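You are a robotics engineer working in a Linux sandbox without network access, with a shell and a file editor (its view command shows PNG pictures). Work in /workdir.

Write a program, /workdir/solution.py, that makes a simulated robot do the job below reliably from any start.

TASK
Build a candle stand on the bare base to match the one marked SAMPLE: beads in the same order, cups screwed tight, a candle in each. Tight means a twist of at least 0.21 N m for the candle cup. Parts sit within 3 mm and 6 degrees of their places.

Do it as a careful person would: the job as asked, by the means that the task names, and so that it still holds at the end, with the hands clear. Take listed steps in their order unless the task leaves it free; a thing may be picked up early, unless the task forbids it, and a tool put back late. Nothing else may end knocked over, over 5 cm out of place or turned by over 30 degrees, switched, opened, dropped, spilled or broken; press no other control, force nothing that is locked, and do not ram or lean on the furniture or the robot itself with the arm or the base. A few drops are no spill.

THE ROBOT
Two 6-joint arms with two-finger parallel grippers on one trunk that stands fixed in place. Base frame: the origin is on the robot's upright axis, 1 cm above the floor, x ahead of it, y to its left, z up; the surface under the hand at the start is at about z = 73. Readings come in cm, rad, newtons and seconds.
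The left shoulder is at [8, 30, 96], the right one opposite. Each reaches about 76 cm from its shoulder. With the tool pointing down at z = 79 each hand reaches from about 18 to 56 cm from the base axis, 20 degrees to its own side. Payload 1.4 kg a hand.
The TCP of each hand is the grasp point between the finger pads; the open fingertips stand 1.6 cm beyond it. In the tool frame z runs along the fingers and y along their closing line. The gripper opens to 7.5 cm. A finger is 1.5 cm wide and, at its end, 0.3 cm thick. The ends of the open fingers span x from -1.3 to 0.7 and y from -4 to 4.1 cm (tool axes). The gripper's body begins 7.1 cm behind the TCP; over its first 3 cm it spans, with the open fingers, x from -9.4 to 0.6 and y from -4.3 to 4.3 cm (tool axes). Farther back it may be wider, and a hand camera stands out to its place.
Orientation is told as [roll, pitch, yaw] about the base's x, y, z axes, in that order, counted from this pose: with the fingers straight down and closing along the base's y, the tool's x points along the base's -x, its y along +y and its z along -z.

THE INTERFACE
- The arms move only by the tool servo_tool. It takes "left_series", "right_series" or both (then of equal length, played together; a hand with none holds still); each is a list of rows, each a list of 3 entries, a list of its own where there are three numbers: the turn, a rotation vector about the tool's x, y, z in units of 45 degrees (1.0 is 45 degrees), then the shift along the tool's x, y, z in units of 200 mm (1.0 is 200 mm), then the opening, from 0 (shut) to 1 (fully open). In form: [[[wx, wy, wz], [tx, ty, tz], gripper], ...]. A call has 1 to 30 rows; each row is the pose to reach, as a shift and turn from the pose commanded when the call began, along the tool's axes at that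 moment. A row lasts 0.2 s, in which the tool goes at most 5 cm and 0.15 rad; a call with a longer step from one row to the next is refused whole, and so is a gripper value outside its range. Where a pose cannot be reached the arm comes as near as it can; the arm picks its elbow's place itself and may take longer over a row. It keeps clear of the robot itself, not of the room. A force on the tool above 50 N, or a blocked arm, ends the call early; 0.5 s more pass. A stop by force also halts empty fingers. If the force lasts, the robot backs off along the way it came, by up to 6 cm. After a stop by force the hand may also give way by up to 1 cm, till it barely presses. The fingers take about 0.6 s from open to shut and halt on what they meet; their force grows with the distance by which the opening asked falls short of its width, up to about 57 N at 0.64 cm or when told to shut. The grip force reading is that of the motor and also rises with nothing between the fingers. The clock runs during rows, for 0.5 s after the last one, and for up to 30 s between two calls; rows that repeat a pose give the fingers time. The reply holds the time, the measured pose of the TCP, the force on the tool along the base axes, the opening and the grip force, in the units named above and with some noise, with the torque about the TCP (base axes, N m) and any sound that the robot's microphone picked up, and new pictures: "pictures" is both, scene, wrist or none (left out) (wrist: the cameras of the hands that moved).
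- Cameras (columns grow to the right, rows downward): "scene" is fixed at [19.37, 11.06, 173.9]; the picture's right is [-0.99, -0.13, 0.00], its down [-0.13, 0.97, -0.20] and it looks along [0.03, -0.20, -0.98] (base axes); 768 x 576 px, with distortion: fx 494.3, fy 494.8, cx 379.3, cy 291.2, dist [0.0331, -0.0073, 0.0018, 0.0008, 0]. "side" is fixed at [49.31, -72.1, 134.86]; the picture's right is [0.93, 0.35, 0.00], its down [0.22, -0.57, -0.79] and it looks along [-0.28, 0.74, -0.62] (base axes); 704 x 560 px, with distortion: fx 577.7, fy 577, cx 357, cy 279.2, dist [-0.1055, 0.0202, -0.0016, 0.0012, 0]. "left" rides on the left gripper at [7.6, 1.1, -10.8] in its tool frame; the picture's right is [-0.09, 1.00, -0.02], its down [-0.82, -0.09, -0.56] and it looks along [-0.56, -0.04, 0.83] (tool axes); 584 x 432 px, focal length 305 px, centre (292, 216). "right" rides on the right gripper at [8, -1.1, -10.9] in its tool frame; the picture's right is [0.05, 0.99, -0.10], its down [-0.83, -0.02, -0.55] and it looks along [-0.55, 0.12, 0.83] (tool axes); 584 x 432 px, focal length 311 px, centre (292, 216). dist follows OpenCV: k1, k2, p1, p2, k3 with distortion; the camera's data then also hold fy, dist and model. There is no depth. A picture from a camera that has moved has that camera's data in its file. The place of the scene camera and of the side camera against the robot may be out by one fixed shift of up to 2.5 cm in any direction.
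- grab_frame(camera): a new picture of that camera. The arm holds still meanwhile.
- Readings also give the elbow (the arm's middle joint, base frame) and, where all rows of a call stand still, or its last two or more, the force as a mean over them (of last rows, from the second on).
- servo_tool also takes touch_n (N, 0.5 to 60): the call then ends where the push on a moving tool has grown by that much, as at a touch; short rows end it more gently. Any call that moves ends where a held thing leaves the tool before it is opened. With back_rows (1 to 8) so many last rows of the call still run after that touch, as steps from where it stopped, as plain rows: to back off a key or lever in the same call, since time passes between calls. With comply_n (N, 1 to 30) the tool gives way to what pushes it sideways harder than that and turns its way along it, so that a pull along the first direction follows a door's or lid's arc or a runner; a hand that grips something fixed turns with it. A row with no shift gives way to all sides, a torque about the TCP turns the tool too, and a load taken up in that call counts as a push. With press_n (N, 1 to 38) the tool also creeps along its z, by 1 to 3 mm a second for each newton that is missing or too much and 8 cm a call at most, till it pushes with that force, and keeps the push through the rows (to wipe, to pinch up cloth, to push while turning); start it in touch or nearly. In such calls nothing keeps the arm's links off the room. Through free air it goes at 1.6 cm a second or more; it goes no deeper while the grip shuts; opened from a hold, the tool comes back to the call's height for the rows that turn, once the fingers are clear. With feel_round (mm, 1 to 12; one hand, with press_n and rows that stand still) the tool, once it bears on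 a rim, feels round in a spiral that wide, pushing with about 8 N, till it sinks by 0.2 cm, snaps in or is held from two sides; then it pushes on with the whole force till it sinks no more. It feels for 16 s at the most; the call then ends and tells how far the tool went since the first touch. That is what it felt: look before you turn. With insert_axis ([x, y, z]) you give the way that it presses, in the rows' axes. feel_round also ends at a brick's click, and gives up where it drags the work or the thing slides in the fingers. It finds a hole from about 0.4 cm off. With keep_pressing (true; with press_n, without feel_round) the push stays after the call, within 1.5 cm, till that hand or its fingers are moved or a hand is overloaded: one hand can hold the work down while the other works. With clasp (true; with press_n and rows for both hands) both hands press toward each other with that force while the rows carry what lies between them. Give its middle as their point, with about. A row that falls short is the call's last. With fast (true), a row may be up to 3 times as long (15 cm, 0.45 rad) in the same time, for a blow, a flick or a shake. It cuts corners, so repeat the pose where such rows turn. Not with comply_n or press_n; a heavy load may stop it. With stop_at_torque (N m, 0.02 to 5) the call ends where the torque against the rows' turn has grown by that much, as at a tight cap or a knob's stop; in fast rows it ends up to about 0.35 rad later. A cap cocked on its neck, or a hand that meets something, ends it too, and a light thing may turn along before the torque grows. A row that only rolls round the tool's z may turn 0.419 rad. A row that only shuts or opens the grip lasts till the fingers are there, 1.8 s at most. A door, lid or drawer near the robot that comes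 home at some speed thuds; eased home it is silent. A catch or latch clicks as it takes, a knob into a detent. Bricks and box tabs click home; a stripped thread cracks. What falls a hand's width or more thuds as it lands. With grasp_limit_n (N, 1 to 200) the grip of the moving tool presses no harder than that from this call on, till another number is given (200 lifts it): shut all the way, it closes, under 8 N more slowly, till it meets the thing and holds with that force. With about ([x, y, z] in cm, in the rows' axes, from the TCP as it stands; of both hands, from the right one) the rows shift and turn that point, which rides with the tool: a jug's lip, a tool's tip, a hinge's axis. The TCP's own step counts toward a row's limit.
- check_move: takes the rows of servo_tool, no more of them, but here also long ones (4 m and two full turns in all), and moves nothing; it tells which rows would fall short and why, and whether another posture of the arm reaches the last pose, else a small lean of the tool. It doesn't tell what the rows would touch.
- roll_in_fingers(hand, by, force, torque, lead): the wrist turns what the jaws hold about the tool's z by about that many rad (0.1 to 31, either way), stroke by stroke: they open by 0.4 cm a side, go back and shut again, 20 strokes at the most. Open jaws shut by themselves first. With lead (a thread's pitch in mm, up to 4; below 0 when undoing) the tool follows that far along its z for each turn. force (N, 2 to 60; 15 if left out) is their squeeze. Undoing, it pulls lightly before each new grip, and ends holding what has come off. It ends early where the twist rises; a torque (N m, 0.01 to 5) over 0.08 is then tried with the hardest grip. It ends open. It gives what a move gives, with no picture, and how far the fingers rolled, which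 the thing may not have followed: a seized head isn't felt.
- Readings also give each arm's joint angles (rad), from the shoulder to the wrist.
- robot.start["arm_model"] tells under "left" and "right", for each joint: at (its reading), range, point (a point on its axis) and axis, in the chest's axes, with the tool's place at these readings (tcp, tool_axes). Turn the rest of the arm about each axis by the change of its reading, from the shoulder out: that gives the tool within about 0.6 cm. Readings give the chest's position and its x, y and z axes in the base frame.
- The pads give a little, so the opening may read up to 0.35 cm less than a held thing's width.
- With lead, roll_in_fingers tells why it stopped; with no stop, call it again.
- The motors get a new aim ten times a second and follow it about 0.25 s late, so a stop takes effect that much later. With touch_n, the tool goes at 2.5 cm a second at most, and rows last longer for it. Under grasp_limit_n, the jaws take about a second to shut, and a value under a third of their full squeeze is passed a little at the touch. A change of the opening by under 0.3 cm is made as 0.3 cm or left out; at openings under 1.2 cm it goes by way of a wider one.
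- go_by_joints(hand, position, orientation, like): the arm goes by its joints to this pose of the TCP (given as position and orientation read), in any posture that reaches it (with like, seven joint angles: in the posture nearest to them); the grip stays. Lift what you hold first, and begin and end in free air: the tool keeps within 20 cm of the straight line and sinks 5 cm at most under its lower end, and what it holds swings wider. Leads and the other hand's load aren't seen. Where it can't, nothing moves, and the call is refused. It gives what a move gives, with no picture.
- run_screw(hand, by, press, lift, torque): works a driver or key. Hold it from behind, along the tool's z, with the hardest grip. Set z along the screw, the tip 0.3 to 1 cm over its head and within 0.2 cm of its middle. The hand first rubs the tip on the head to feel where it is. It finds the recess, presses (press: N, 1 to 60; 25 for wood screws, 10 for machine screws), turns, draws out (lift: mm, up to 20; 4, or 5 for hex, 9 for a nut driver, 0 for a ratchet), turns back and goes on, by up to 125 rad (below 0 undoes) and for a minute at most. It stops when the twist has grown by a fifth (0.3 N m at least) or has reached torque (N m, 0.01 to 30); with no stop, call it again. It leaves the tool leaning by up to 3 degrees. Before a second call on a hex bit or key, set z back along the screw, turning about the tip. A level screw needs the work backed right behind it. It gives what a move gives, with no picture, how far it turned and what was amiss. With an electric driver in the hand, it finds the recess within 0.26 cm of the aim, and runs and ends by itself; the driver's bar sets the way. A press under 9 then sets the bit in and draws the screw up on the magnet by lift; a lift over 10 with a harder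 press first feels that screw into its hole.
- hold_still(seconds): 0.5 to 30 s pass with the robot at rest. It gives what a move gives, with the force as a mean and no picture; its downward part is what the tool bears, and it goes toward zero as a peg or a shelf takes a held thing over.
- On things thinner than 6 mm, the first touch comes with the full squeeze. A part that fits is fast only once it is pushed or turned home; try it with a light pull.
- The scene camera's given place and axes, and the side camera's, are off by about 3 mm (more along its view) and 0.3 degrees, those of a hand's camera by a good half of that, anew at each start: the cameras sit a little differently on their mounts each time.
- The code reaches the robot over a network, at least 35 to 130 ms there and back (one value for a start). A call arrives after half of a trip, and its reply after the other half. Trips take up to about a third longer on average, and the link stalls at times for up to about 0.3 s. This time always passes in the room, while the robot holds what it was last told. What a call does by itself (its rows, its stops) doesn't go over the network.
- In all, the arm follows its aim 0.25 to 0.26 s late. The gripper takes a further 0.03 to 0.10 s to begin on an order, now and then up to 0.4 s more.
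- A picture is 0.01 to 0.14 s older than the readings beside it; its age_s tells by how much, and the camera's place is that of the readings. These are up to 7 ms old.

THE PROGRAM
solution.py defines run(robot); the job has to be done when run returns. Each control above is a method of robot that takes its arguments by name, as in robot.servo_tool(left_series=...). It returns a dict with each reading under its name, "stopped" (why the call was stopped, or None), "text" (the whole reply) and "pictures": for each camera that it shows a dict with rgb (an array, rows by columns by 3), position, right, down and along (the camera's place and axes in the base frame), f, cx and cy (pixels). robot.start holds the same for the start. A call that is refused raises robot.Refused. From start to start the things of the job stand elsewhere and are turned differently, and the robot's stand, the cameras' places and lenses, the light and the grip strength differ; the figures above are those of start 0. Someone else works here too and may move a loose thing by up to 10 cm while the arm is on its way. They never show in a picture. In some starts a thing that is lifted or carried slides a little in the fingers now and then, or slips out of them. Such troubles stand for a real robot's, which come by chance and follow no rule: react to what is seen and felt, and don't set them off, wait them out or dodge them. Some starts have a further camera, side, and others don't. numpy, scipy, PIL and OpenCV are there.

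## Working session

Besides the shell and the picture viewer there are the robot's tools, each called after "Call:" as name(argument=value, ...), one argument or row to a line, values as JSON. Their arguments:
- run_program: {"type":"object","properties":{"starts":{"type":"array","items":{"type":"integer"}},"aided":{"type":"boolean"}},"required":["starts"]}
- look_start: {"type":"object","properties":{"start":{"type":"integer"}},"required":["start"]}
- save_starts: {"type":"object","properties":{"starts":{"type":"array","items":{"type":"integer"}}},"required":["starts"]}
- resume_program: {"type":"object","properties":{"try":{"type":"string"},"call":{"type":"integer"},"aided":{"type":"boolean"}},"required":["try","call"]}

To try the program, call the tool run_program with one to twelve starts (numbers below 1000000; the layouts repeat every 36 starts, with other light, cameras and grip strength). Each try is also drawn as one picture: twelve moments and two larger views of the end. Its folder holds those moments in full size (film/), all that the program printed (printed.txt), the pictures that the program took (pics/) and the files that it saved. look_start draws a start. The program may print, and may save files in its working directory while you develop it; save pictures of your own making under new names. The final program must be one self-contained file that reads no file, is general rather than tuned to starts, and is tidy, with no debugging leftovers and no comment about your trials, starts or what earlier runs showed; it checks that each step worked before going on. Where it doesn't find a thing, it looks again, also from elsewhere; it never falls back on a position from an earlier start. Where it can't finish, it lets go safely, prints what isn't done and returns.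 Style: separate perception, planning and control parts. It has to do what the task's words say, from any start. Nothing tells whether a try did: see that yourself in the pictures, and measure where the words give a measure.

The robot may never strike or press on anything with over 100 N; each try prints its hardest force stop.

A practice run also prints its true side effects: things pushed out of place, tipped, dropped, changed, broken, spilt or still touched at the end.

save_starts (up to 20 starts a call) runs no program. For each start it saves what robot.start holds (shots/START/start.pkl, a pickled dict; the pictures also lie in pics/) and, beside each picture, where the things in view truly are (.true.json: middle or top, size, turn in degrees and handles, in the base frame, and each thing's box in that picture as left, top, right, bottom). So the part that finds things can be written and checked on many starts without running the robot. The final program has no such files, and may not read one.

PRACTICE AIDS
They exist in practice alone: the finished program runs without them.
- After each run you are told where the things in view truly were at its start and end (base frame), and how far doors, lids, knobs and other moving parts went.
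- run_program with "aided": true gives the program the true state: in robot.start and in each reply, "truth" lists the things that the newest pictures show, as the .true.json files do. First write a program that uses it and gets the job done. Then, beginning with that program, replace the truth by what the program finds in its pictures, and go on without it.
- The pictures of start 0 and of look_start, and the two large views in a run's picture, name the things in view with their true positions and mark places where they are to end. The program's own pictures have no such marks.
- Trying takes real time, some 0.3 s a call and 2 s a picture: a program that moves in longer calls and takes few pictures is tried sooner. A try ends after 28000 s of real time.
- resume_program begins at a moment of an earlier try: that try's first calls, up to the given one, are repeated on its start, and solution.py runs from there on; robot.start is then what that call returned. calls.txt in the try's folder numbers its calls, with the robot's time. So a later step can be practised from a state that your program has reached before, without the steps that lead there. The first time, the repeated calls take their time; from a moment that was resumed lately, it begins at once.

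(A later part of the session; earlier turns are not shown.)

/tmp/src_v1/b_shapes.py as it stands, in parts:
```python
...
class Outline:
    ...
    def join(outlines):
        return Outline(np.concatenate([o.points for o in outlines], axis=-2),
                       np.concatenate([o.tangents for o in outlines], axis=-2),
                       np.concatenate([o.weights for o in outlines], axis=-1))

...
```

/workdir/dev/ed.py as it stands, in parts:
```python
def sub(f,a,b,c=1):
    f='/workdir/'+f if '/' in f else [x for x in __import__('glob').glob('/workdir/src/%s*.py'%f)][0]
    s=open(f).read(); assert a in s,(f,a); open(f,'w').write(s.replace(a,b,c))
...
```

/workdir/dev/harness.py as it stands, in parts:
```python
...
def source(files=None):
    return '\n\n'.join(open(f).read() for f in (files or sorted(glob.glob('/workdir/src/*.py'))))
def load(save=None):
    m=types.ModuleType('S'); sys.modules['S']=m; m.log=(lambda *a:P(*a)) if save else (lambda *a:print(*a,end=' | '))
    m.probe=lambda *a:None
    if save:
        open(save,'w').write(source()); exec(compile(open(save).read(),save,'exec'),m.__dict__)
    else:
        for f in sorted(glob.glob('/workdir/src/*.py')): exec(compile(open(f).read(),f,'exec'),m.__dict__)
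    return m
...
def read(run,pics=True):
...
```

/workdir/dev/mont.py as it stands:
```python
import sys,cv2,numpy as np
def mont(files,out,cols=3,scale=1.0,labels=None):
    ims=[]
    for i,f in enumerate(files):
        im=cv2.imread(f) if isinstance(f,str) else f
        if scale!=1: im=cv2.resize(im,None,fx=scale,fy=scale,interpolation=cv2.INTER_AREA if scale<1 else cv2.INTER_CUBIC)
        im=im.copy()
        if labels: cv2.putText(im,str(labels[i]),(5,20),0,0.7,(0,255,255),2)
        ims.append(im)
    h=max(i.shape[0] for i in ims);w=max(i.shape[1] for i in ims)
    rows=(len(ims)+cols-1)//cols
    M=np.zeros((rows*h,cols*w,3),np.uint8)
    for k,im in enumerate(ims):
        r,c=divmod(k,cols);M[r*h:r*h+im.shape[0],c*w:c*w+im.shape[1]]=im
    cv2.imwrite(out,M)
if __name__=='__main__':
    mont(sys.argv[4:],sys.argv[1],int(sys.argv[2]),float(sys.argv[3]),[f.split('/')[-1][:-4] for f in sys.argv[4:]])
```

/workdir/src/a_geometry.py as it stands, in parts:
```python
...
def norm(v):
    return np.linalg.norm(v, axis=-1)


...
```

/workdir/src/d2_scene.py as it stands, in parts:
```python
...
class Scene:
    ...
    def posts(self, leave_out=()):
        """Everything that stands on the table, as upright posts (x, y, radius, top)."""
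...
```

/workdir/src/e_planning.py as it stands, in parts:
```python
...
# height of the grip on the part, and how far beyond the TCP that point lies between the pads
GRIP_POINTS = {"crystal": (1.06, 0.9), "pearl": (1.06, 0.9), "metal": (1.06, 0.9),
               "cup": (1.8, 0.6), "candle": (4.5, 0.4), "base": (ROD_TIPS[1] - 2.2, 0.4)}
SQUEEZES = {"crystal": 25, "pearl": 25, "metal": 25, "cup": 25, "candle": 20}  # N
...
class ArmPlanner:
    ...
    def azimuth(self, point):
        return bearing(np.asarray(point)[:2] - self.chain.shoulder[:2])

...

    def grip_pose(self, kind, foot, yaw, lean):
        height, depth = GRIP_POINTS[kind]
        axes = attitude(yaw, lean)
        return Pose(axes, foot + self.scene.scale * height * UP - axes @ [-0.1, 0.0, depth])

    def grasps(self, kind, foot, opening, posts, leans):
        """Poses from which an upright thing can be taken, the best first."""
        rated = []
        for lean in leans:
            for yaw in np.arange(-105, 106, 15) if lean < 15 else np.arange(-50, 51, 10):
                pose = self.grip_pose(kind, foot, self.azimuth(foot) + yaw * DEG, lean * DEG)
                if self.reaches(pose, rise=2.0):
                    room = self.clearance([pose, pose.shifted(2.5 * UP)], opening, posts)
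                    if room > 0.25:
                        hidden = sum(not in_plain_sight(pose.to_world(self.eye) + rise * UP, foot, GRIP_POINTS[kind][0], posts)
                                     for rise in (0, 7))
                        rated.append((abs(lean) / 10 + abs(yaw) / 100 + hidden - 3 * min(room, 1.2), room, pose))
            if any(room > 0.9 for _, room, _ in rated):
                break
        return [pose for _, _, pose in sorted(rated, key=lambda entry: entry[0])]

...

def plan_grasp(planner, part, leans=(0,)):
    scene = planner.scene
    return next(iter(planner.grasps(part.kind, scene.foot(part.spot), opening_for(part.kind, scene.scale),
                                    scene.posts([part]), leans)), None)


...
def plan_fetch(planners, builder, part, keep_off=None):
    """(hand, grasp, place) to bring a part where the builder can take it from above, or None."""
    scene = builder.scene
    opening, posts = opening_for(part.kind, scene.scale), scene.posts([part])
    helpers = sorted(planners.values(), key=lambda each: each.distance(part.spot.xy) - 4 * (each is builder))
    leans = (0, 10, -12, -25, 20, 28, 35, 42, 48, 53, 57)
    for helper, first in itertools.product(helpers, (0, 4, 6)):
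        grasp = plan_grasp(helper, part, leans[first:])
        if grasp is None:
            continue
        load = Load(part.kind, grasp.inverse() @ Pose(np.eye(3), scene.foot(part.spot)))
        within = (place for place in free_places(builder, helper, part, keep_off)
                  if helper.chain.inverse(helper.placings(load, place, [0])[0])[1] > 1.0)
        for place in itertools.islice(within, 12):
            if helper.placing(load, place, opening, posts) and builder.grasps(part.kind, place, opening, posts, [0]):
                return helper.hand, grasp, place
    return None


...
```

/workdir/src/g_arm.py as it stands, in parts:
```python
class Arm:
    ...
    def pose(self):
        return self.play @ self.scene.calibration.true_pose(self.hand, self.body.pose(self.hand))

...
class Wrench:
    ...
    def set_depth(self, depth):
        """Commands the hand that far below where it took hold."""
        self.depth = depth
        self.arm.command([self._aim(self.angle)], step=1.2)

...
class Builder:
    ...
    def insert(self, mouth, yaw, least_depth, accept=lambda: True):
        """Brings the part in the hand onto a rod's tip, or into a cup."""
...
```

```bash
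cd /workdir && cat src/g_arm.py
```

```text
class Arm:
    """One arm's moves and looks, in true poses."""

    WIND_UP = np.array([0.02, 0.0, 0.0, 0.0, 0.03, 0.03])  # joint turns that take up the friction one way

    def __init__(self, body, planner):
        self.body, self.planner = body, planner
        self.hand, self.scene, self.chain = planner.hand, planner.scene, planner.chain
        self.load = None
        self.lag = np.zeros(6)  # how far the joints come to rest off their command
        self.play = Pose(np.eye(3), np.zeros(3))  # how far the last view stood off the calibration
        self.last_look = body.pose(self.hand)

    @property
    def pose(self):
        return self.play @ self.scene.calibration.true_pose(self.hand, self.body.pose(self.hand))

    @property
    def width(self):
        return self.body.width(self.hand)

    def told(self, pose):
        return self.planner.told(self.play.inverse() @ pose)

    def aim(self, pose, wind_up=0.0):
        """The command that brings the tool to rest at this pose."""
        told = self.told(pose)
        q = self.chain.inverse(told)[0]
        led = self.chain.forward(q - self.lag + wind_up * self.WIND_UP)[0]
        return self.planner.drawn_in(led @ self.chain.forward(q)[0].inverse() @ told)

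    def command(self, aims, step=3.0, spin=0.14, **options):
        """Goes straight from one command to the next. Returns why the robot stopped, or None."""
        rows = []
        for start, end in itertools.pairwise([self.body.command[self.hand], *aims]):
            distance, angle = start.gap(end)
            count = int(max(distance / step, angle / spin)) + 1
            rows += [start.toward(end, (k + 1) / count) for k in range(count)]
        return self.body.follow(self.hand, rows, **options)

    def move(self, poses, **options):
        stopped = self.command([self.aim(pose) for pose in poses], **options)
        if stopped:
            raise Setback(f"the {self.hand} arm stopped: {stopped}")

    def set_jaws(self, opening, squeeze=200):
        self.command([self.body.command[self.hand]] * 2, opening=opening, grasp_limit_n=squeeze)

    def travel(self, goal, opening=None):
        """Goes up, across and down to the goal, clear of everything on the table."""
        over_start, over_goal = self.planner.route(self.pose, goal, max(opening or 0, self.width), self.load)
        self.move([over_start, over_start, *self.planner.swing(over_start, over_goal), over_goal, goal],
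                  step=3.8, opening=opening)

    def learn_lag(self, goal, gain):
        miss = self.chain.inverse(self.body.pose(self.hand))[0] - self.chain.inverse(self.told(goal))[0]
        self.lag = np.clip(self.lag + gain * miss, -0.12, 0.12)

    def settle(self, goal, tolerance, tries=4):
        """Comes down on the goal, always the same way, till the fingertips rest within tolerance."""
        above = goal.shifted(1.8 * UP)
        for attempt in range(tries):
            stopped = self.command([self.aim(above), self.aim(above, 1), self.aim(above, 1), self.aim(above),
                                    self.aim(goal)], step=1.0)
            if stopped:
                raise Setback(f"the {self.hand} arm stopped: {stopped}")
            miss = self.pose.to_world(2 * UP) - goal.to_world(2 * UP)
            self.learn_lag(goal, 0.5 if attempt else 0.7)
            log('    settle', miss, self.lag / DEG)  #DBG
            if norm(miss * [1, 1, 0.5]) < tolerance:
                break

    def snap(self):
        view = View(self.body.picture(self.hand), self.hand, self.body.mounts[self.hand],
                    self.body.joints(self.hand), self.width)
        view.true_tool, view.pose = self.pose, self.scene.calibration.camera_on(self.pose, view)
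        return view

    def look(self, base_shift=0.0, pivot=None):
        """Takes a view into the scene. Returns it, and how well each known thing showed."""
        view = self.snap()
        distance, angle = view.tool.gap(self.last_look)
        if self.load and self.load.size:
            self.track_load(view)
        self.hide_load(view)
        scores = self.scene.update(view, distance > 4 or angle > 15 * DEG, base_shift, pivot)
        self.last_look = view.tool
        self.play = view.true_tool @ self.scene.calibration.true_pose(self.hand, view.tool).inverse()
        probe('look', self, view, scores)  #DBG
        return view, scores

    def hide_load(self, view):
        if self.load:
            hull = 1.06 * load_balls(self.load.kind, self.scene.scale)[:, :3]
            view.cover((view.true_tool @ self.load.pose).to_world(hull))

    def track_load(self, view):
        """Notes where the part in the hand sits, if it has slid between the fingers."""
        pose, match = match_held(view, SHAPES[self.load.kind], self.load.pose, self.load.size, 1.0)
        shift = pose.p - self.load.pose.p
        across = norm(np.cross(shift, unit(pose.p - view.mount.p)))
        if match.score > 0.35 and (across > 0.14 or norm(shift) > 0.5 or pose.gap(self.load.pose)[1] > 7 * DEG):
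            log('  SLID', shift, turn_vector(pose.R @ self.load.pose.R.T) / DEG, '%.2f' % match.score)  #DBG
            self.load.pose = pose

    def holds(self, kind):
        """Whether the shut fingers stand as far apart as such a thing is wide."""
        if kind == "base":
            return 0.12 < self.width < 0.8
        return -0.5 < self.width - 2 * self.scene.scale * SHAPES[kind].radius < 0.25

    def check_parts(self, target, least):
        """Looks whether the target shows at least that well, and the parts round it are still there."""
        scene, (view, scores) = self.scene, self.look()
        if (scores[target] or 0) < least:
            raise Setback(f"the {target.kind} is not where it was")
        for part in scene.parts:
            foot = scene.foot(part.spot)
            if scores[part] is not None and scores[part] < 0.16 and part.score > 0.4 and norm(view.pose.p - foot) < 32:
                if in_plain_sight(view.pose.p, foot, part.shape.height, scene.posts([part])):
                    raise Setback(f"a {part.kind} is not where it was")

    def pick(self, part, grasp):
        """Takes a part off the table and notes how it sits between the fingers."""
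        scene, opening = self.scene, opening_for(part.kind, self.scene.scale)
        reach = grasp.p - scene.foot(part.spot)
        self.travel(self.planner.drawn_in(grasp.shifted((9.0 - reach[2]) * UP)), opening)
        for least, tolerance in ((0.27, 0.25), (0.0, 0.15), (0.0, 0.15)):
            self.check_parts(part, least)
            grasp = Pose(grasp.R, scene.foot(part.spot) + reach)
            if norm(self.pose.p - grasp.p) < 0.22:
                break
            self.settle(grasp, tolerance, 3)
        self.set_jaws(0.0, SQUEEZES[part.kind])
        scene.parts.remove(part)
        log('  width %.2f' % self.width)  #DBG
        if not self.holds(part.kind):
            raise Setback(f"the fingers missed the {part.kind}")
        self.command([self.body.command[self.hand].shifted(-0.6 * UP)])
        view = self.snap()
        foot, match = match_standing(view, part.shape, scene.foot(part.spot), scene.scale, 0.4)
        standing = Pose(np.eye(3), foot if match.score > 0.33 else scene.foot(part.spot))
        self.load = Load(part.kind, self.pose.inverse() @ standing, apparent_size(view, part.shape, standing, scene.scale))
        probe('look', self, view, {})  #DBG
        log('  held', self.load.pose.p, '%.2f size %.3f' % (match.score, self.load.size / scene.scale))  #DBG

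    def let_go(self, rise):
        """Opens the fingers and draws them straight up."""
        here = self.pose
        self.set_jaws(self.width + 1.9)
        self.load = None
        self.move([here.shifted(rise * UP)], step=1.5)

    def withdraw(self, height):
        """Rises clear of the work. Keeps hold of a loose part, and lets go of anything else."""
        if self.load and not self.holds(self.load.kind):
            self.load = None
        if self.load and self.load.kind == "base":
            self.command([self.aim(self.pose.shifted((self.scene.table - (self.pose @ self.load.pose).p[2]) * UP))], 0.5)
            self.load, self.lag = None, np.zeros(6)
        if not self.load and self.body.opening[self.hand] < self.width - 0.1:
            self.command([self.aim(self.pose)])
            self.set_jaws(self.width + 1.9)
        self.command([self.aim(self.pose.shifted(max(height - self.pose.p[2], 0) * UP))], 2.0)

    def put(self, place):
        """Stands the part in the hand on the table."""
        scene, kind = self.scene, self.load.kind
        pose = self.planner.placing(self.load, place, opening_for(kind, scene.scale), scene.posts())
        if pose is None:
            raise Setback(f"there is no room to put the {kind} down")
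        self.travel(pose.shifted(4 * UP))
        self.look()
        pose = pose.shifted((scene.table - (pose @ self.load.pose).p[2]) * UP)
        self.settle(pose.shifted(0.4 * UP), 0.25, 2)
        self.move([pose.shifted(-0.12 * UP)], step=0.3)
        part = Part(kind, Spot((self.pose @ self.load.pose).p[:2]))
        self.let_go(4.0)
        scene.parts.append(part)
        if (self.look()[1][part] or 0) < 0.3:
            raise Setback(f"the {kind} doesn't stand where it was put")

    def move_base(self, grasp, site):
        """Carries the base by its middle rod to the site."""
        scene = self.scene
        hold = scene.calibration.frame(scene.base).inverse() @ grasp
        self.travel(self.planner.drawn_in(grasp.shifted(5 * UP)), opening_for("base", 1))
        for tolerance in (0.25, 0.15):
            if (self.look()[1][scene.base] or 0) < 0.35:
                raise Setback("the base is not where it was")
            self.settle(scene.calibration.frame(scene.base) @ hold, tolerance, 3)
        self.set_jaws(0.0)
        log('  width %.2f' % self.width)  #DBG
        if not 0.12 < self.width < 0.8:
            raise Setback("the fingers missed the rod")
        start, end = (scene.calibration.frame(spot) @ hold for spot in (scene.base, site))
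        scene.base, self.load, unloaded = None, Load("base", hold.inverse()), self.lag
        for _ in range(7):
            self.move([start.shifted(2 * UP)], step=1.0)
            self.learn_lag(start.shifted(2 * UP), 0.9)
            log('    lift', self.pose.p - start.p, self.lag / DEG)  #DBG
            if self.pose.p[2] > start.p[2] + 1.2:
                break
        self.travel(end.shifted(2.5 * UP))
        self.learn_lag(end.shifted(2.5 * UP), 0.9)
        log('    there', self.pose.p - end.p, self.lag / DEG)  #DBG
        self.move([end], step=0.5)
        self.lag = unloaded
        self.move([end], step=0.5)
        log('    down', self.pose.p - end.p)  #DBG
        frame = self.pose @ self.load.pose
        self.let_go(5.5)
        scene.base = Spot(frame.p[:2], bearing(frame.R[:, 0]))
        self.travel(self.planner.outlook(site.xy), FULL_OPENING)
        if (self.look(1.5)[1][scene.base] or 0) < 0.3:
            raise Setback("the base doesn't stand where it was put")


class Wrench:
    """A hand that has hold of a cup on its rod. It presses the cup down and turns it clockwise.

    The press lets the table's friction keep the base from turning along.
    """

    TIGHT = 0.46  # N m as read: what the task asks for, the wrist's own friction and a reserve
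    FREE = 0.2

    def __init__(self, arm, axis, sweep):
        self.arm, self.start, self.axis, self.sweep = arm, arm.pose, axis, sweep
        self.angle = self.depth = 0.0

    def _aim(self, angle):
        swing = turn(-angle * UP)
        return self.arm.aim(Pose(swing, self.axis - swing @ self.axis - self.depth * UP) @ self.start)

    def set_depth(self, depth):
        """Commands the hand that far below where it took hold."""
        self.depth = depth
        self.arm.command([self._aim(self.angle)], step=1.2)

    def press(self, force):
        for _ in range(4):
            missing = force - self.arm.body.push(self.arm.hand)
            if abs(missing) < 3.5:
                break
            self.set_depth(np.clip(self.depth + missing / 7, 0, 9))
        probe('cup', 'press', self)  #DBG

    def turn_to(self, angle, **options):
        """Returns whether the turn was stopped on the way."""
        angles = np.linspace(self.angle, angle, min(int((angle - self.angle) / 0.11) + 2, Body.MOST_ROWS + 1))
        stopped = self.arm.command([self._aim(each) for each in angles[1:]], **options)
        turned = angle_about(UP, self.arm.pose.R[:, 0], self.start.R[:, 0])
        self.angle = wrap(turned - np.pi / 2) + np.pi / 2 if stopped else angle
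        probe('cup', 'stop' if stopped else 'turn', self)  #DBG
        if stopped:
            self.set_depth(self.depth)
        return bool(stopped)

    def has_caught(self):
        """Turns the cup into its thread and tries with a light pull whether it holds."""
        self.set_depth(1.0)
        self.turn_to(self.sweep, stop_at_torque=0.25)
        low = self.arm.pose.p[2]
        self.set_depth(self.start.p[2] - low - 1.1)
        log('  pull %.2f' % (self.arm.pose.p[2] - low))  #DBG
        return self.arm.pose.p[2] - low < 0.4

    def run_down(self):
        """Turns the cup on through the sweep. Returns whether it came tight."""
        for torque in (0.14, 0.17, 0.2):
            self.press(18)
            stopped = self.turn_to(self.sweep, stop_at_torque=torque)
            if not stopped or self.sweep - self.angle < 25 * DEG:
                break
            if self.pull_tight():
                return True
        return False

    def pull_tight(self):
        """Turns on in small steps under a firm press. Returns whether the twist got high enough."""
        twists = []
        for force, steps in ((30, 6), (39, 3)):
            self.press(force)
            for _ in range(steps):
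                if self.angle > self.sweep or (len(twists) > 3 and max(twists[-3:]) < self.FREE):
                    return False
                self.turn_to(self.angle + 4 * DEG)
                twists.append(self.arm.body.twist(self.arm.hand))
                if len(twists) > 1 and min(twists[-2:]) > self.TIGHT:
                    return True
        return np.median(twists[-4:]) > 0.8 * self.TIGHT


class Builder:
    """The work on the stand, done by one arm with the fingers straight down."""

    # where, in steps beside the aim, a part is tried in turn
    TRIES = ((0, 0), (0, 0), (1, 0), (-1, 0), (0, 1), (0, -1), (2, 0), (-2, 0), (1, 1), (-1, 1), (1, -1), (-1, -1))

    def __init__(self, arm):
        self.arm, self.scene, self.planner = arm, arm.scene, arm.planner

    def sight_base(self, shift=0.4, pivot=None):
        view, scores = self.arm.look(shift, pivot)
        if (scores[self.scene.base] or 0) < 0.27:
            raise Setback("the base is not where it was")
        return view

    def over(self, load, point, yaw, height):
        """The tool's pose that has the load's foot that high over a point of the stand."""
        return self.planner.placings(load, self.scene.on_stand(self.scene.base, point) + height * UP, [yaw])[yaw]

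    def stroke(self, load, rod):
        """The yaw at which a turn of a cup begins, and the angle that it can sweep."""
        ends = self.planner.stroke_range(load, rod)
        if ends is None:
            raise Setback("there is no room to turn the cup")
        return ends[0], (ends[0] - ends[1]) * DEG

    def insert(self, mouth, yaw, least_depth, accept=lambda: True):
        """Brings the part in the hand onto a rod's tip, or into a cup."""
        arm, scene, load = self.arm, self.scene, self.arm.load

        def offset():
            return self.over(load, mouth, yaw, 0).R.T @ ((arm.pose @ load.pose).p - scene.on_stand(scene.base, mouth))

        arm.travel(self.over(load, mouth, yaw, 3.2))
        self.sight_base()
        for steps in self.TRIES:
            aside = 0.13 * np.r_[steps, 0]
            for _ in range(3):
                goal = self.over(load, mouth, yaw, 0.45)
                arm.settle(goal.shifted(goal.R @ aside), 0.07, 5)
                self.sight_base()
                log('   poised', offset())  #DBG
                if norm((offset() - aside)[:2]) < 0.09:
                    break
            poised = arm.pose
            step_down = arm.aim(poised.shifted((offset()[2] - 0.85) * UP)) @ arm.aim(poised).inverse()
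            arm.command([step_down @ arm.body.command[arm.hand]], step=0.35)
            before = offset()  #DBG
            self.sight_base()
            log('  peck', load.kind, before, offset())  #DBG
            if not arm.holds(load.kind):
                raise Setback(f"the {load.kind} has left the fingers")
            if offset()[2] > least_depth and accept():
                return
            arm.move([arm.pose.shifted(2 * UP), *self.planner.swing(arm.pose.shifted(2 * UP), poised.shifted(UP))], step=0.7)
        raise Setback(f"the {load.kind} doesn't go on")

    def stack(self, rod):
        """Leads the bead in the hand down the rod, or stands the candle in the rod's cup."""
        arm, scene, load = self.arm, self.scene, self.arm.load
        level, yaw = len(scene.stacks[rod]), self.planner.stacking_yaw(load, rod)
        mouth = mouth_of(rod, level)
        self.insert(mouth, yaw, 0.45)
        way = scene.scale * (mouth - seat_of(rod, level))[2]
        way = min(way + (0.6 if load.kind == "candle" else -0.1), LONGEST_PASS)
        arm.move([self.over(load, mouth, yaw, -depth) for depth in np.linspace(0.85, way, int(way) + 1)[1:]], step=1.0)
        log('  lowered', arm.pose.p - self.over(load, mouth, yaw, -way).p)  #DBG
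        arm.let_go(way + 2.5)

    def start_cup(self, rod):
        """Sets the cup in the hand on the rod and turns it till its thread has caught."""
        arm, mouth = self.arm, mouth_of(rod, ROD_BEADS[rod])
        yaw, sweep = self.stroke(arm.load, rod)
        self.insert(mouth, yaw, 0.2, lambda: Wrench(arm, self.scene.on_stand(self.scene.base, mouth), sweep).has_caught())
        arm.move([arm.pose])
        arm.let_go(3.5)

    def is_on(self, rod, kind):
        """Looks, from several sides if need be, whether a part of that kind tops the rod's stack."""
        arm, scene = self.arm, self.scene
        level = len(scene.stacks[rod])
        load = Load(kind, self.planner.grip_pose(kind, np.zeros(3), 0.0, 0.0).inverse())
        for yaw in (None, 30, -30):
            if yaw is not None:
                arm.travel(self.planner.drawn_in(self.over(load, mouth_of(rod, level), yaw, 5.0)))
            score = scene.sight_stacked(self.sight_base(), rod, level, kind)
            log('  on %s %.2f' % (kind, score))  #DBG
            if score > 0.3:
                return True
        return False

    def tighten(self, rod):
        """Screws the rod's cup down, stroke by stroke, till it is tight."""
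        arm, scene, seat = self.arm, self.scene, seat_of(rod, ROD_BEADS[rod])
        cup = Load("cup", self.planner.grip_pose("cup", np.zeros(3), 0.0, 0.0).inverse())
        yaw, sweep = self.stroke(cup, rod)
        arm.travel(self.over(cup, seat, yaw, 3.0), opening_for("cup", scene.scale))
        for _ in range(int(1800 * DEG / sweep)):
            self.sight_base(1.0)
            arm.settle(self.over(cup, seat, yaw, 0.1), 0.18, 2)
            arm.set_jaws(0.0)
            if not arm.holds("cup"):
                raise Setback("the fingers missed the cup")
            wrench = Wrench(arm, scene.on_stand(scene.base, seat), sweep)
            tight = wrench.run_down()
            wrench.angle -= 3 * DEG * tight
            wrench.set_depth(0.0)
            if tight:
                arm.let_go(4.0)
                return
            arm.set_jaws(opening_for("cup", scene.scale))
            yaws = np.linspace(yaw - wrench.angle / DEG, yaw, 12)
            arm.move([self.over(cup, seat, each, 0.3) for each in yaws], spin=0.4, fast=True)
        raise Setback("the cup doesn't come tight")
```

```bash
cd /workdir && cat src/h_job.py; cat dev/ed.py; cat dev/t13.py; ls runs | tail -30
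```

```text
class Job:
    """Takes the steps that the stand still needs, and looks again after each setback."""

    # azimuth, distance from the shoulder, height, lean and yaw of each hand for the survey
    OUTLOOKS = ((50, 24, 98, 0, -100), (36, 31, 98, 5, 10), (-15, 21, 98, 0, 100), (-35, 33, 98, 0, 70),
                (-52, 26, 98, 0, 15), (-22, 24, 98, 0, -20), (9, 26, 98, 0, 0), (-18, 34, 98, 5, 5),
                (-48, 38, 98, 10, 0), (-32, 42, 98, 18, 10), (-28, 50, 101, 24, -45), (-2, 50, 101, 24, 0),
                (22, 44, 98, 15, -10), (13, 36, 98, 6, -10), (4, 32, 98, 0, -70))
    PATIENCE = 5  # setbacks without any progress

    def __init__(self, robot):
        self.body = Body(robot)
        self.scene = Scene(self.body.chains, 74.0)
        self.planners = {hand: ArmPlanner(hand, self.scene, self.body.mounts[hand]) for hand in HANDS}
        self.arms = {hand: Arm(self.body, self.planners[hand]) for hand in HANDS}
        self.wanted = self.builder = self.active = None
        self.surveys = 0
        self.tight = set()  # rods whose cups are tight
        self.offered = None  # (rod, kind) of a part that was brought to a rod and not yet seen on it

    def rest(self, arm):
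        return arm.planner.polar(30, 24, 99)

    def use(self, hand):
        """The arm of that hand, once the other one is out of the way."""
        if self.active and self.active.hand != hand:
            self.active.travel(self.rest(self.active))
        self.active = self.arms.get(hand)
        return self.active

    def look_around(self):
        """Views of the whole table from both hands, from somewhat different places each time."""
        def swing(arm, goal):
            arm.move(arm.planner.swing(arm.pose, goal), step=3.8, opening=None if arm.load else FULL_OPENING)

        for arm in self.arms.values():
            arm.withdraw(97)
        for arm in self.arms.values():
            swing(arm, self.rest(arm))
        self.active, views, change = None, [], (0, 1, -1)[self.surveys % 3]
        self.surveys += 1
        for arm in self.arms.values():
            for azimuth, distance, height, lean, yaw in self.OUTLOOKS:
                swing(arm, arm.planner.polar(azimuth + 4 * change, distance, height, lean, yaw + 12 * change))
                views.append(arm.snap())
                arm.hide_load(views[-1])
            swing(arm, self.rest(arm))
        return views

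    def survey(self):
        scene, views = self.scene, self.look_around()
        if self.wanted is None:
            scene.calibrate(views)
        scene.survey(views)
        if not (scene.base and scene.sample):
            raise Setback("the base and the sample weren't both found")
        if self.wanted is None:
            beads = scene.read_sample(views)
            if not all(itertools.chain(*beads)):
                raise Setback("the sample's beads couldn't all be seen")
            self.wanted = [stack + ["cup", "candle"] for stack in beads]
        probe('survey', self)  #DBG

    def put_aside(self, arm):
        """Stands a part that is still in the hand on a free place, to take it afresh."""
        scene, planner = self.scene, arm.planner
        near = Part(arm.load.kind, Spot(planner.polar(-10, 35, 0).p[:2]))
        for place in free_places(planner, planner, near)[:40]:
            if planner.placing(arm.load, place, opening_for(near.kind, scene.scale), scene.posts()):
                return self.use(arm.hand).put(place)
        raise Setback(f"there is no room to put the {near.kind} down")

    def fetch(self, part, planner, keep_off=None):
        plan = plan_fetch(self.planners, planner, part, keep_off)
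        if plan is None:
            raise Setback(f"no hand can get at the {part.kind}")
        hand, grasp, place = plan
        log('FETCH', part.kind, hand, part.spot.xy, place, 'lean %.0f' % (np.arccos(min(1, -grasp.R[2, 2])) / DEG))  #DBG
        self.use(hand).pick(part, grasp)
        self.active.put(place)

    def site_base(self):
        """Has the base stand where one arm can work on all of its rods."""
        scene = self.scene
        for planner, site in base_sites(self.planners)[:30]:
            if site is scene.base:
                self.builder = Builder(self.arms[planner.hand])
                return
            if plan_base_move(self.planners, site):
                for part in [part for part in scene.parts if plate_distance(site, part.spot.xy) < 3.3]:
                    self.fetch(part, planner, site)
                hand, grasp = plan_base_move(self.planners, site)
                log('BASE', hand, scene.base, site, 'lean %.0f' % (np.arccos(min(1, -grasp.R[2, 2])) / DEG))  #DBG
                self.use(hand).move_base(grasp, site)
                return
        raise Setback("the base can't be brought within reach")

    def steps_left(self):
        """(rod, step) still to do: beads, cups, then candles, the middle rod last."""
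        steps = []
        for rod in (0, 2, 1):
            kinds = self.wanted[rod][len(self.scene.stacks[rod]):]
            steps += [(rod, step) for step in kinds[:-1] + ["tighten"] * (rod not in self.tight) + kinds[-1:]]
        return sorted(steps, key=lambda step: (step[1] == "candle", step[1] in ("cup", "tighten")))

    def candidates(self, kind):
        """The loose parts of a kind, the nearest first; faint ones only if they are needed."""
        needed = sum(step == kind for _, step in self.steps_left())
        parts = sorted((part for part in self.scene.parts if part.kind == kind), key=lambda part: -part.score)
        return sorted(parts[:needed] + [part for part in parts[needed:] if part.score > 0.5],
                      key=lambda part: self.builder.planner.distance(part.spot.xy))

    def add_part(self, rod, kind):
        """Sets a part on the rod, or brings one within the builder's reach."""
        planner, parts = self.builder.planner, self.candidates(kind)
        if not parts:
            raise Setback(f"no {kind} was found")
        for part in parts:
            if grasp := plan_grasp(planner, part):
                break
        else:
            return self.fetch(parts[0], planner)
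        log('ADD', rod, kind, planner.hand, part.spot.xy, 't %.0f' % self.body.reading['t'])  #DBG
        self.use(planner.hand).pick(part, grasp)
        self.offered = rod, kind
        if kind == "cup":
            self.builder.start_cup(rod)
        else:
            self.builder.stack(rod)

    def check_offered(self):
        rod, kind = self.offered
        self.use(self.builder.arm.hand)
        seen, self.offered = self.builder.is_on(rod, kind), None
        if not seen:
            raise Setback(f"the {kind} isn't on its rod")
        self.scene.stacks[rod].append(kind)

    def tighten(self, rod):
        self.use(self.builder.arm.hand)
        self.builder.tighten(rod)
        self.tight.add(rod)
        self.builder.sight_base(1.0, rod)

    def take_step(self):
        """Does the next thing that is to be done. Returns False when there is none."""
        loaded = [arm for arm in self.arms.values() if arm.load]
        if loaded:
            self.offered = None
            self.put_aside(loaded[0])
        elif self.offered:
            self.check_offered()
        elif not self.builder:
            self.site_base()
        elif not self.steps_left():
            return False
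        elif self.steps_left()[0][1] == "tighten":
            self.tighten(self.steps_left()[0][0])
        else:
            self.add_part(*self.steps_left()[0])
        return True

    def run(self):
        setbacks = collections.Counter()
        while max(setbacks.values(), default=0) < self.PATIENCE:
            try:
                self.survey()
                while self.take_step():
                    pass
                break
            except (Setback, self.body.robot.Refused) as setback:
                print(f"Looking again: {setback}.")
                log('SETBACK', setback)  #DBG
                setbacks[len(self.tight) + sum(map(len, self.scene.stacks))] += 1
        self.finish()

    def finish(self):
        """Leaves the hands empty and clear of the work, and tells what isn't done."""
        for arm in self.arms.values():
            arm.withdraw(97)
        for arm in self.arms.values():
            arm.command([arm.aim(pose) for pose in arm.planner.swing(arm.pose, self.rest(arm))], step=3.8)
        if self.wanted is None:
            print("Not done: nothing was built, as the base and the sample could not be made out.")
        elif self.steps_left():
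            print("Not done: " + ", ".join(f"{step} (rod {rod + 1})" for rod, step in self.steps_left()) + ".")
        else:
            print("Done: the stand matches the sample.")
        log('LEFT', self.wanted and self.steps_left())  #DBG


def run(robot):
    Job(robot).run()
def sub(f,a,b,c=1):
    f='/workdir/'+f if '/' in f else [x for x in __import__('glob').glob('/workdir/src/%s*.py'%f)][0]
    s=open(f).read(); assert a in s,(f,a); open(f,'w').write(s.replace(a,b,c))
def cut(f,a,b,new):
    f='/workdir/'+f if '/' in f else [x for x in __import__('glob').glob('/workdir/src/%s*.py'%f)][0]
    s=open(f).read(); i=s.index(a); j=s.index(b,i+1) if b else len(s); open(f,'w').write(s[:i]+new+s[j:])
from off import *
ims=[]
for r in SURVEYS:
    sc,V,s=pickle.load(open('/tmp/sc%s.pkl'%r[5:],'rb')); t=time.time()
    pl={h:ArmPlanner(h,sc,[v for v in V if v.hand==h][0].mount) for h in HANDS}
    im=np.dstack([np.clip(sc.room*40,0,120)+sc.map.wood*60]*3).astype(np.uint8)
    ix=lambda p:tuple(np.round(sc.map.index(p))[::-1].astype(int))
    for p in sc.posts(): cv2.circle(im,ix(p),int(p[2]/.3),(0,int(min(255,40+10*(p[3]-sc.table))),255),1)
    sites=base_sites(pl); t1=time.time()-t
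    for k,(bu,site) in enumerate(sites[:10]):
        mv=True if site is sc.base else plan_base_move(pl,site)
        if mv: break
    out='%d %s site#%d/%d %s blocked %d'%(no(r),bu.hand,k,len(sites),mv if mv in(True,None) else '%s lean %.0f'%(mv[0],np.arccos(-mv[1].R[2,2])/DEG),sum(plate_distance(site,p.spot.xy)<3.3 for p in sc.parts))
    sc.base=site
    cv2.polylines(im,[np.array([ix(p) for p in sc.on_stand(site,plate_outline().points)])],True,(0,255,0),1)
    for p in sorted(sc.parts,key=lambda p:(p.kind in('cup','candle'),bu.distance(p.spot.xy))):
        if not plan_grasp(bu,p):
            f=plan_fetch(pl,bu,p)
            if f is None: out+=' [FAIL %s %.1f]'%(p.kind,min(q.distance(p.spot.xy) for q in pl.values())); continue
            out+=' %s%.0f'%(f[0][0],np.arccos(min(1,-f[1].R[2,2]))/DEG); cv2.arrowedLine(im,ix(p.spot.xy),ix(f[2]),(255,255,0),1,tipLength=.05); p.spot=Spot(f[2][:2])
        if p.kind in BEAD_TINTS: sc.parts.remove(p)
    print(out,'%.0fs %.0fs'%(t1,time.time()-t)); ims.append(im[::-1,::-1].copy())
mont(ims[:12],'view/a.png',4,1,[no(r) for r in SURVEYS])
010_start39
010_start41
010_start42
010_start44
010_start47
010_start48
010_start50
010_start54
010_start57
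010_start59
010_start65
011_start0
011_start41
011_start44
012_start0
013_start0
013_start41
013_start44
014_start0
014_start41
014_start44
014_start48
015_start41
016_start41
017_start41
017_start48
017_start73
017_start74
017_start75
017_start78
```

```bash
cd /workdir && cat dev/off.py | head -40; ls /tmp/sc*.pkl; cat runs/017_start74/out.txt | grep -v "look #\|settle\|cup #\|align" | tail -30; grep -h "SETBACK" runs/017*/out.txt
```

```text
import sys; sys.path.insert(0,'/workdir/dev')
from harness import *
S=load()
from S import *
from mont import mont
def views_of(run,upto=None):
    L=read(run); last={}; V=[]
    class R: start=L[0][2]
    b=Body(R)
    for n,(name,kw,rep) in enumerate(L):
        if upto and len(V)>=upto: break
        if name=='grab_frame':
            h=kw['camera']
            if h in HANDS:
                v=View(rep['pictures'][h],h,b.mounts[h],b.joints(h),b.width(h)); v.n=n; v.truth=rep.get('truth'); V.append(v)
        else: b.reading.update(rep)
    return b,V,L
def truth_of(n):
    import json
    T={}
    for f in glob.glob(f'/workdir/shots/{n%36}/pics/*.true.json'):
        for t in json.load(open(f))['things']: T[(t['name'],tuple(t['centre']))]=t
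    return list(T.values())
def no(run): return int(run.split('start')[-1])
def bgr(v,g=.75): return (255*(v.rgb[...,::-1]/255.)**g).astype(np.uint8).copy()
def draw(im,v,o,col=(0,255,0),k=1,org=(0,0)):
    px,n,w=v.trace(o)
    for p in px[w>0]: cv2.circle(im,tuple(np.round(((p-org+.5)*k-.5)*16).astype(int)),8 if k==1 else 20,col,-1,cv2.LINE_AA,4)
SURVEYS=['runs/009_start0','runs/009_start2']+sorted(glob.glob('runs/010_*'))+sorted(glob.glob('runs/017_*'))
/tmp/sc0.pkl
/tmp/sc009_start0.pkl
/tmp/sc009_start2.pkl
/tmp/sc010_start37.pkl
/tmp/sc010_start39.pkl
/tmp/sc010_start41.pkl
/tmp/sc010_start42.pkl
/tmp/sc010_start44.pkl
/tmp/sc010_start47.pkl
/tmp/sc010_start48.pkl
/tmp/sc010_start50.pkl
/tmp/sc010_start54.pkl
/tmp/sc010_start57.pkl
/tmp/sc010_start59.pkl
/tmp/sc010_start65.pkl
/tmp/sc017_start41.pkl
/tmp/sc017_start48.pkl
/tmp/sc017_start73.pkl
/tmp/sc017_start74.pkl
/tmp/sc017_start75.pkl
/tmp/sc017_start78.pkl
/tmp/sc2.pkl
/tmp/sc37.pkl
/tmp/sc39.pkl
/tmp/sc41.pkl
/tmp/sc42.pkl
/tmp/sc44.pkl
/tmp/sc47.pkl
/tmp/sc48.pkl
/tmp/sc50.pkl
/tmp/sc54.pkl
/tmp/sc57.pkl
/tmp/sc59.pkl
/tmp/sc65.pkl
  held [-0.21  0.03  4.61] 0.36 size 0.973
   poised [ 0.18  0.01 -0.23]
   poised [ 0.01  0.07 -0.43]
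  peck candle [ 0.02 -0.08  0.75] [ 0.07 -0.01  0.72]
  lowered [-0.08  0.05  0.7 ]
  on candle 0.76
FETCH candle left [60.19 -2.42] [40.4   1.4  74.26] lean 35
  width 2.76
  held [2.96 0.05 3.78] 0.26 size 0.989
  SLID [-0.25 -0.04  0.23] [ 0.08 -0.65 -0.  ] 0.43
ADD 1 candle left [40.74  0.88] t 1261
  width 2.79
  held [-0.12  0.03  4.61] 0.40 size 0.978
   poised [ 0.11 -0.05 -0.38]
   poised [ 0.   -0.04 -0.31]
  SLID [-0.09 -0.   -0.15] [ 0.38 -1.04  0.  ] 0.58
  peck candle [-0.02 -0.03  0.59] [-0.13 -0.06  0.42]
   poised [ 0.    0.18 -0.56]
   poised [ 0.15 -0.02 -0.34]
   poised [ 0.2   0.02 -0.4 ]
  peck candle [-0.08  0.    0.4 ] [-0.12  0.02  0.39]
  SLID [ 0.23  0.04 -0.13] [-0.3   1.18  0.  ] 0.61
   poised [ 0.36 -0.01 -0.61]
   poised [ 0.08  0.13 -0.33]
   poised [ 0.07 -0.   -0.39]
  peck candle [ 0.1  -0.02  0.56] [0.1  0.01 0.56]
  lowered [-0.09  0.02  0.76]
  on candle 0.62
LEFT []
END calls 821 t 1375 real 2022
SETBACK the cup is not where it was
SETBACK the cup is not where it was
SETBACK the cup is not where it was
SETBACK the cup is not where it was
SETBACK the cup is not where it was
SETBACK a pearl is not where it was
SETBACK the crystal is not where it was
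SETBACK the crystal is not where it was
SETBACK the crystal is not where it was
SETBACK the crystal is not where it was
SETBACK the crystal is not where it was
SETBACK the crystal is not where it was
SETBACK the crystal is not where it was
SETBACK the cup is not where it was
SETBACK the cup is not where it was
SETBACK the cup is not where it was
SETBACK the cup is not where it was
SETBACK the cup is not where it was
SETBACK the pearl is not where it was
SETBACK the pearl is not where it was
SETBACK the pearl is not where it was
SETBACK the pearl is not where it was
SETBACK the pearl is not where it was
SETBACK the pearl is not where it was
SETBACK the pearl is not where it was
SETBACK the pearl is not where it was
SETBACK the pearl is not where it was
SETBACK the pearl is not where it was
```

```bash
cd /workdir && cat > /tmp/e.py <<'EOF'
import sys; sys.path.insert(0,'dev')
from ed import *
sub('g_','''            if abs(missing) < 3.5:
                break
            self.set_depth(np.clip(self.depth + missing / 7, 0, 9))''','''            if abs(missing) < 2.5:
                break
            self.set_depth(np.clip(self.depth + missing / 5.5, 0, 12))''')
sub('e_','''GRIP_POINTS = {"crystal": (1.06, 0.9), "pearl": (1.06, 0.9), "metal": (1.06, 0.9),
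               "cup": (1.8, 0.6),''','''GRIP_POINTS = {"crystal": (1.06, 0.75), "pearl": (1.06, 0.75), "metal": (1.06, 0.75),
               "cup": (1.8, 0.35),''')
sub('g_','''        if match.score > 0.35 and (across > 0.14 or norm(shift) > 0.5 or pose.gap(self.load.pose)[1] > 7 * DEG):''',
'''        slid = across > (0.35 if self.load.kind == "candle" else 0.14) or norm(shift) > 0.5
        if match.score > 0.35 and (slid or pose.gap(self.load.pose)[1] > 7 * DEG):''')
sub('e_','''    def grip_pose(self, kind, foot, yaw, lean):
        height, depth = GRIP_POINTS[kind]
        axes''','''    def grip_pose(self, kind, foot, yaw, lean, stretch=0.0):
        """With stretch (0 to 1), the grip moves out to the very ends of the fingers."""
        height, depth = GRIP_POINTS[kind]
        if stretch:
            depth += stretch * (1.4 + 0.35 * SHAPES[kind].radius - depth)
        axes''')
sub('e_','def grasps(self, kind, foot, opening, posts, leans):','def grasps(self, kind, foot, opening, posts, leans, stretch=0.0):')
sub('e_','self.azimuth(foot) + yaw * DEG, lean * DEG)\n                if','self.azimuth(foot) + yaw * DEG, lean * DEG, stretch)\n                if')
sub('e_','def plan_grasp(planner, part, leans=(0,)):','def plan_grasp(planner, part, leans=(0,), stretch=0.0):')
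sub('e_','scene.posts([part]), leans)), None)','scene.posts([part]), leans, stretch)), None)')
sub('e_','''    leans = (0, 10, -12, -25, 20, 28, 35, 42, 48, 53, 57)
    for helper, first in itertools.product(helpers, (0, 4, 6)):
        grasp = plan_grasp(helper, part, leans[first:])''','''    leans = (0, 10, -12, -25, 20, 28, 35, 42, 48, 52, 55, 57, 59)
    for stretch, helper, first in itertools.product((0.0, 0.5, 0.75, 1.0), helpers, (0, 4, 6)):
        grasp = plan_grasp(helper, part, leans[first:], stretch)''')
EOF
python3 /tmp/e.py; cd /workdir; time python3 dev/t13.py
```

```text
0 right site#0/5337 True blocked 0 r20 l0 l0 r25 l0 l20 1s 4s
2 left site#0/4336 left lean 0 blocked 0 l12 l12 r0 r0 l35 [FAIL cup 84.2] 1s 3s
37 left site#0/1995 left lean 0 blocked 1 [FAIL crystal 35.0] l28 r0 r0 l42 r35 1s 9s
39 left site#0/1275 left lean 28 blocked 1 [FAIL pearl 26.8] r0 r0 r0 r28 1s 8s
41 left site#0/1762 left lean 42 blocked 0 l12 r0 r0 r0 r0 r42 1s 3s
42 left site#0/2039 left lean 0 blocked 0 l25 l42 l52 1s 3s
44 left site#0/4194 left lean 0 blocked 0 l35 l28 l20 r0 r28 r0 1s 3s
47 left site#0/1016 right lean 28 blocked 0 l28 r0 r0 r0 r0 r0 1s 3s
48 left site#0/739 left lean 35 blocked 1 [FAIL pearl 39.8] l28 r0 r35 r0 r0 r28 1s 10s
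50 left site#0/1449 left lean 0 blocked 0 l28 r20 r0 l28 l57 1s 3s
54 right site#0/2629 left lean 20 blocked 0 l0 l0 l0 l0 l0 r28 l0 l28 l35 1s 3s
57 left site#0/902 right lean 35 blocked 1 [FAIL pearl 40.2] r0 l28 r0 r0 l35 r0 r20 r48 1s 10s
59 left site#0/2398 left lean 20 blocked 0 r20 r35 r20 r20 1s 3s
65 left site#0/1781 left lean 0 blocked 0 r0 r55 r0 l35 r12 1s 4s
41 left site#0/1769 left lean 42 blocked 0 l12 r0 r0 r0 r0 r42 r0 r28 1s 3s
48 right site#0/901 left lean 35 blocked 1 [FAIL crystal 36.4] l0 r35 l0 l28 l0 l0 r28 1s 10s
73 left site#0/2446 left lean 0 blocked 1 [FAIL crystal 35.1] l28 r0 r0 l42 r35 r0 r28 1s 10s
74 left site#0/4616 left lean 0 blocked 0 l12 r0 r0 l35 r10 r0 1s 4s
75 left site#0/2065 left lean 28 blocked 0 r0 r0 r0 r28 [FAIL cup 77.3] r10 r0 r28 1s 3s
78 left site#0/3645 left lean 0 blocked 0 l25 l35 l52 l42 1s 3s
real	1m43.928s
user	1m42.029s
sys	0m0.439s
```

```bash
cd /workdir && cat > /tmp/e.py <<'EOF'
import sys; sys.path.insert(0,'dev')
from ed import *
sub('dev/harness.py',"open(save,'w').write(source());","open(save,'w').write(open('/workdir/dev/frozen.py').read());")
EOF
python3 /tmp/e.py; cat > dev/build.py <<'EOF'
import sys,re; sys.path.insert(0,'/workdir/dev')
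from harness import source
s=source(); open('/workdir/dev/frozen.py','w').write(s)
final=''.join(l for l in s.splitlines(True) if not l.rstrip().endswith('#DBG'))
compile(final,'final','exec'); assert not re.search(r'(?<![.\w])(log|probe)\(',final)
open('/workdir/dev/final.py','w').write(final)
open('/workdir/solution.py','w').write(final if 'final' in sys.argv else open('/workdir/dev/stub.py').read())
print(len(final.splitlines()),'lines; long:',[n+1 for n,l in enumerate(final.splitlines()) if len(l)>120])
EOF
python3 dev/build.py; cat solution.py
```

```text
2004 lines; long: [997, 1044, 1223, 1564, 1578, 1758, 1776]
import sys; sys.path.insert(0,'/workdir/dev')
import live
def run(robot): live.main(robot)
```

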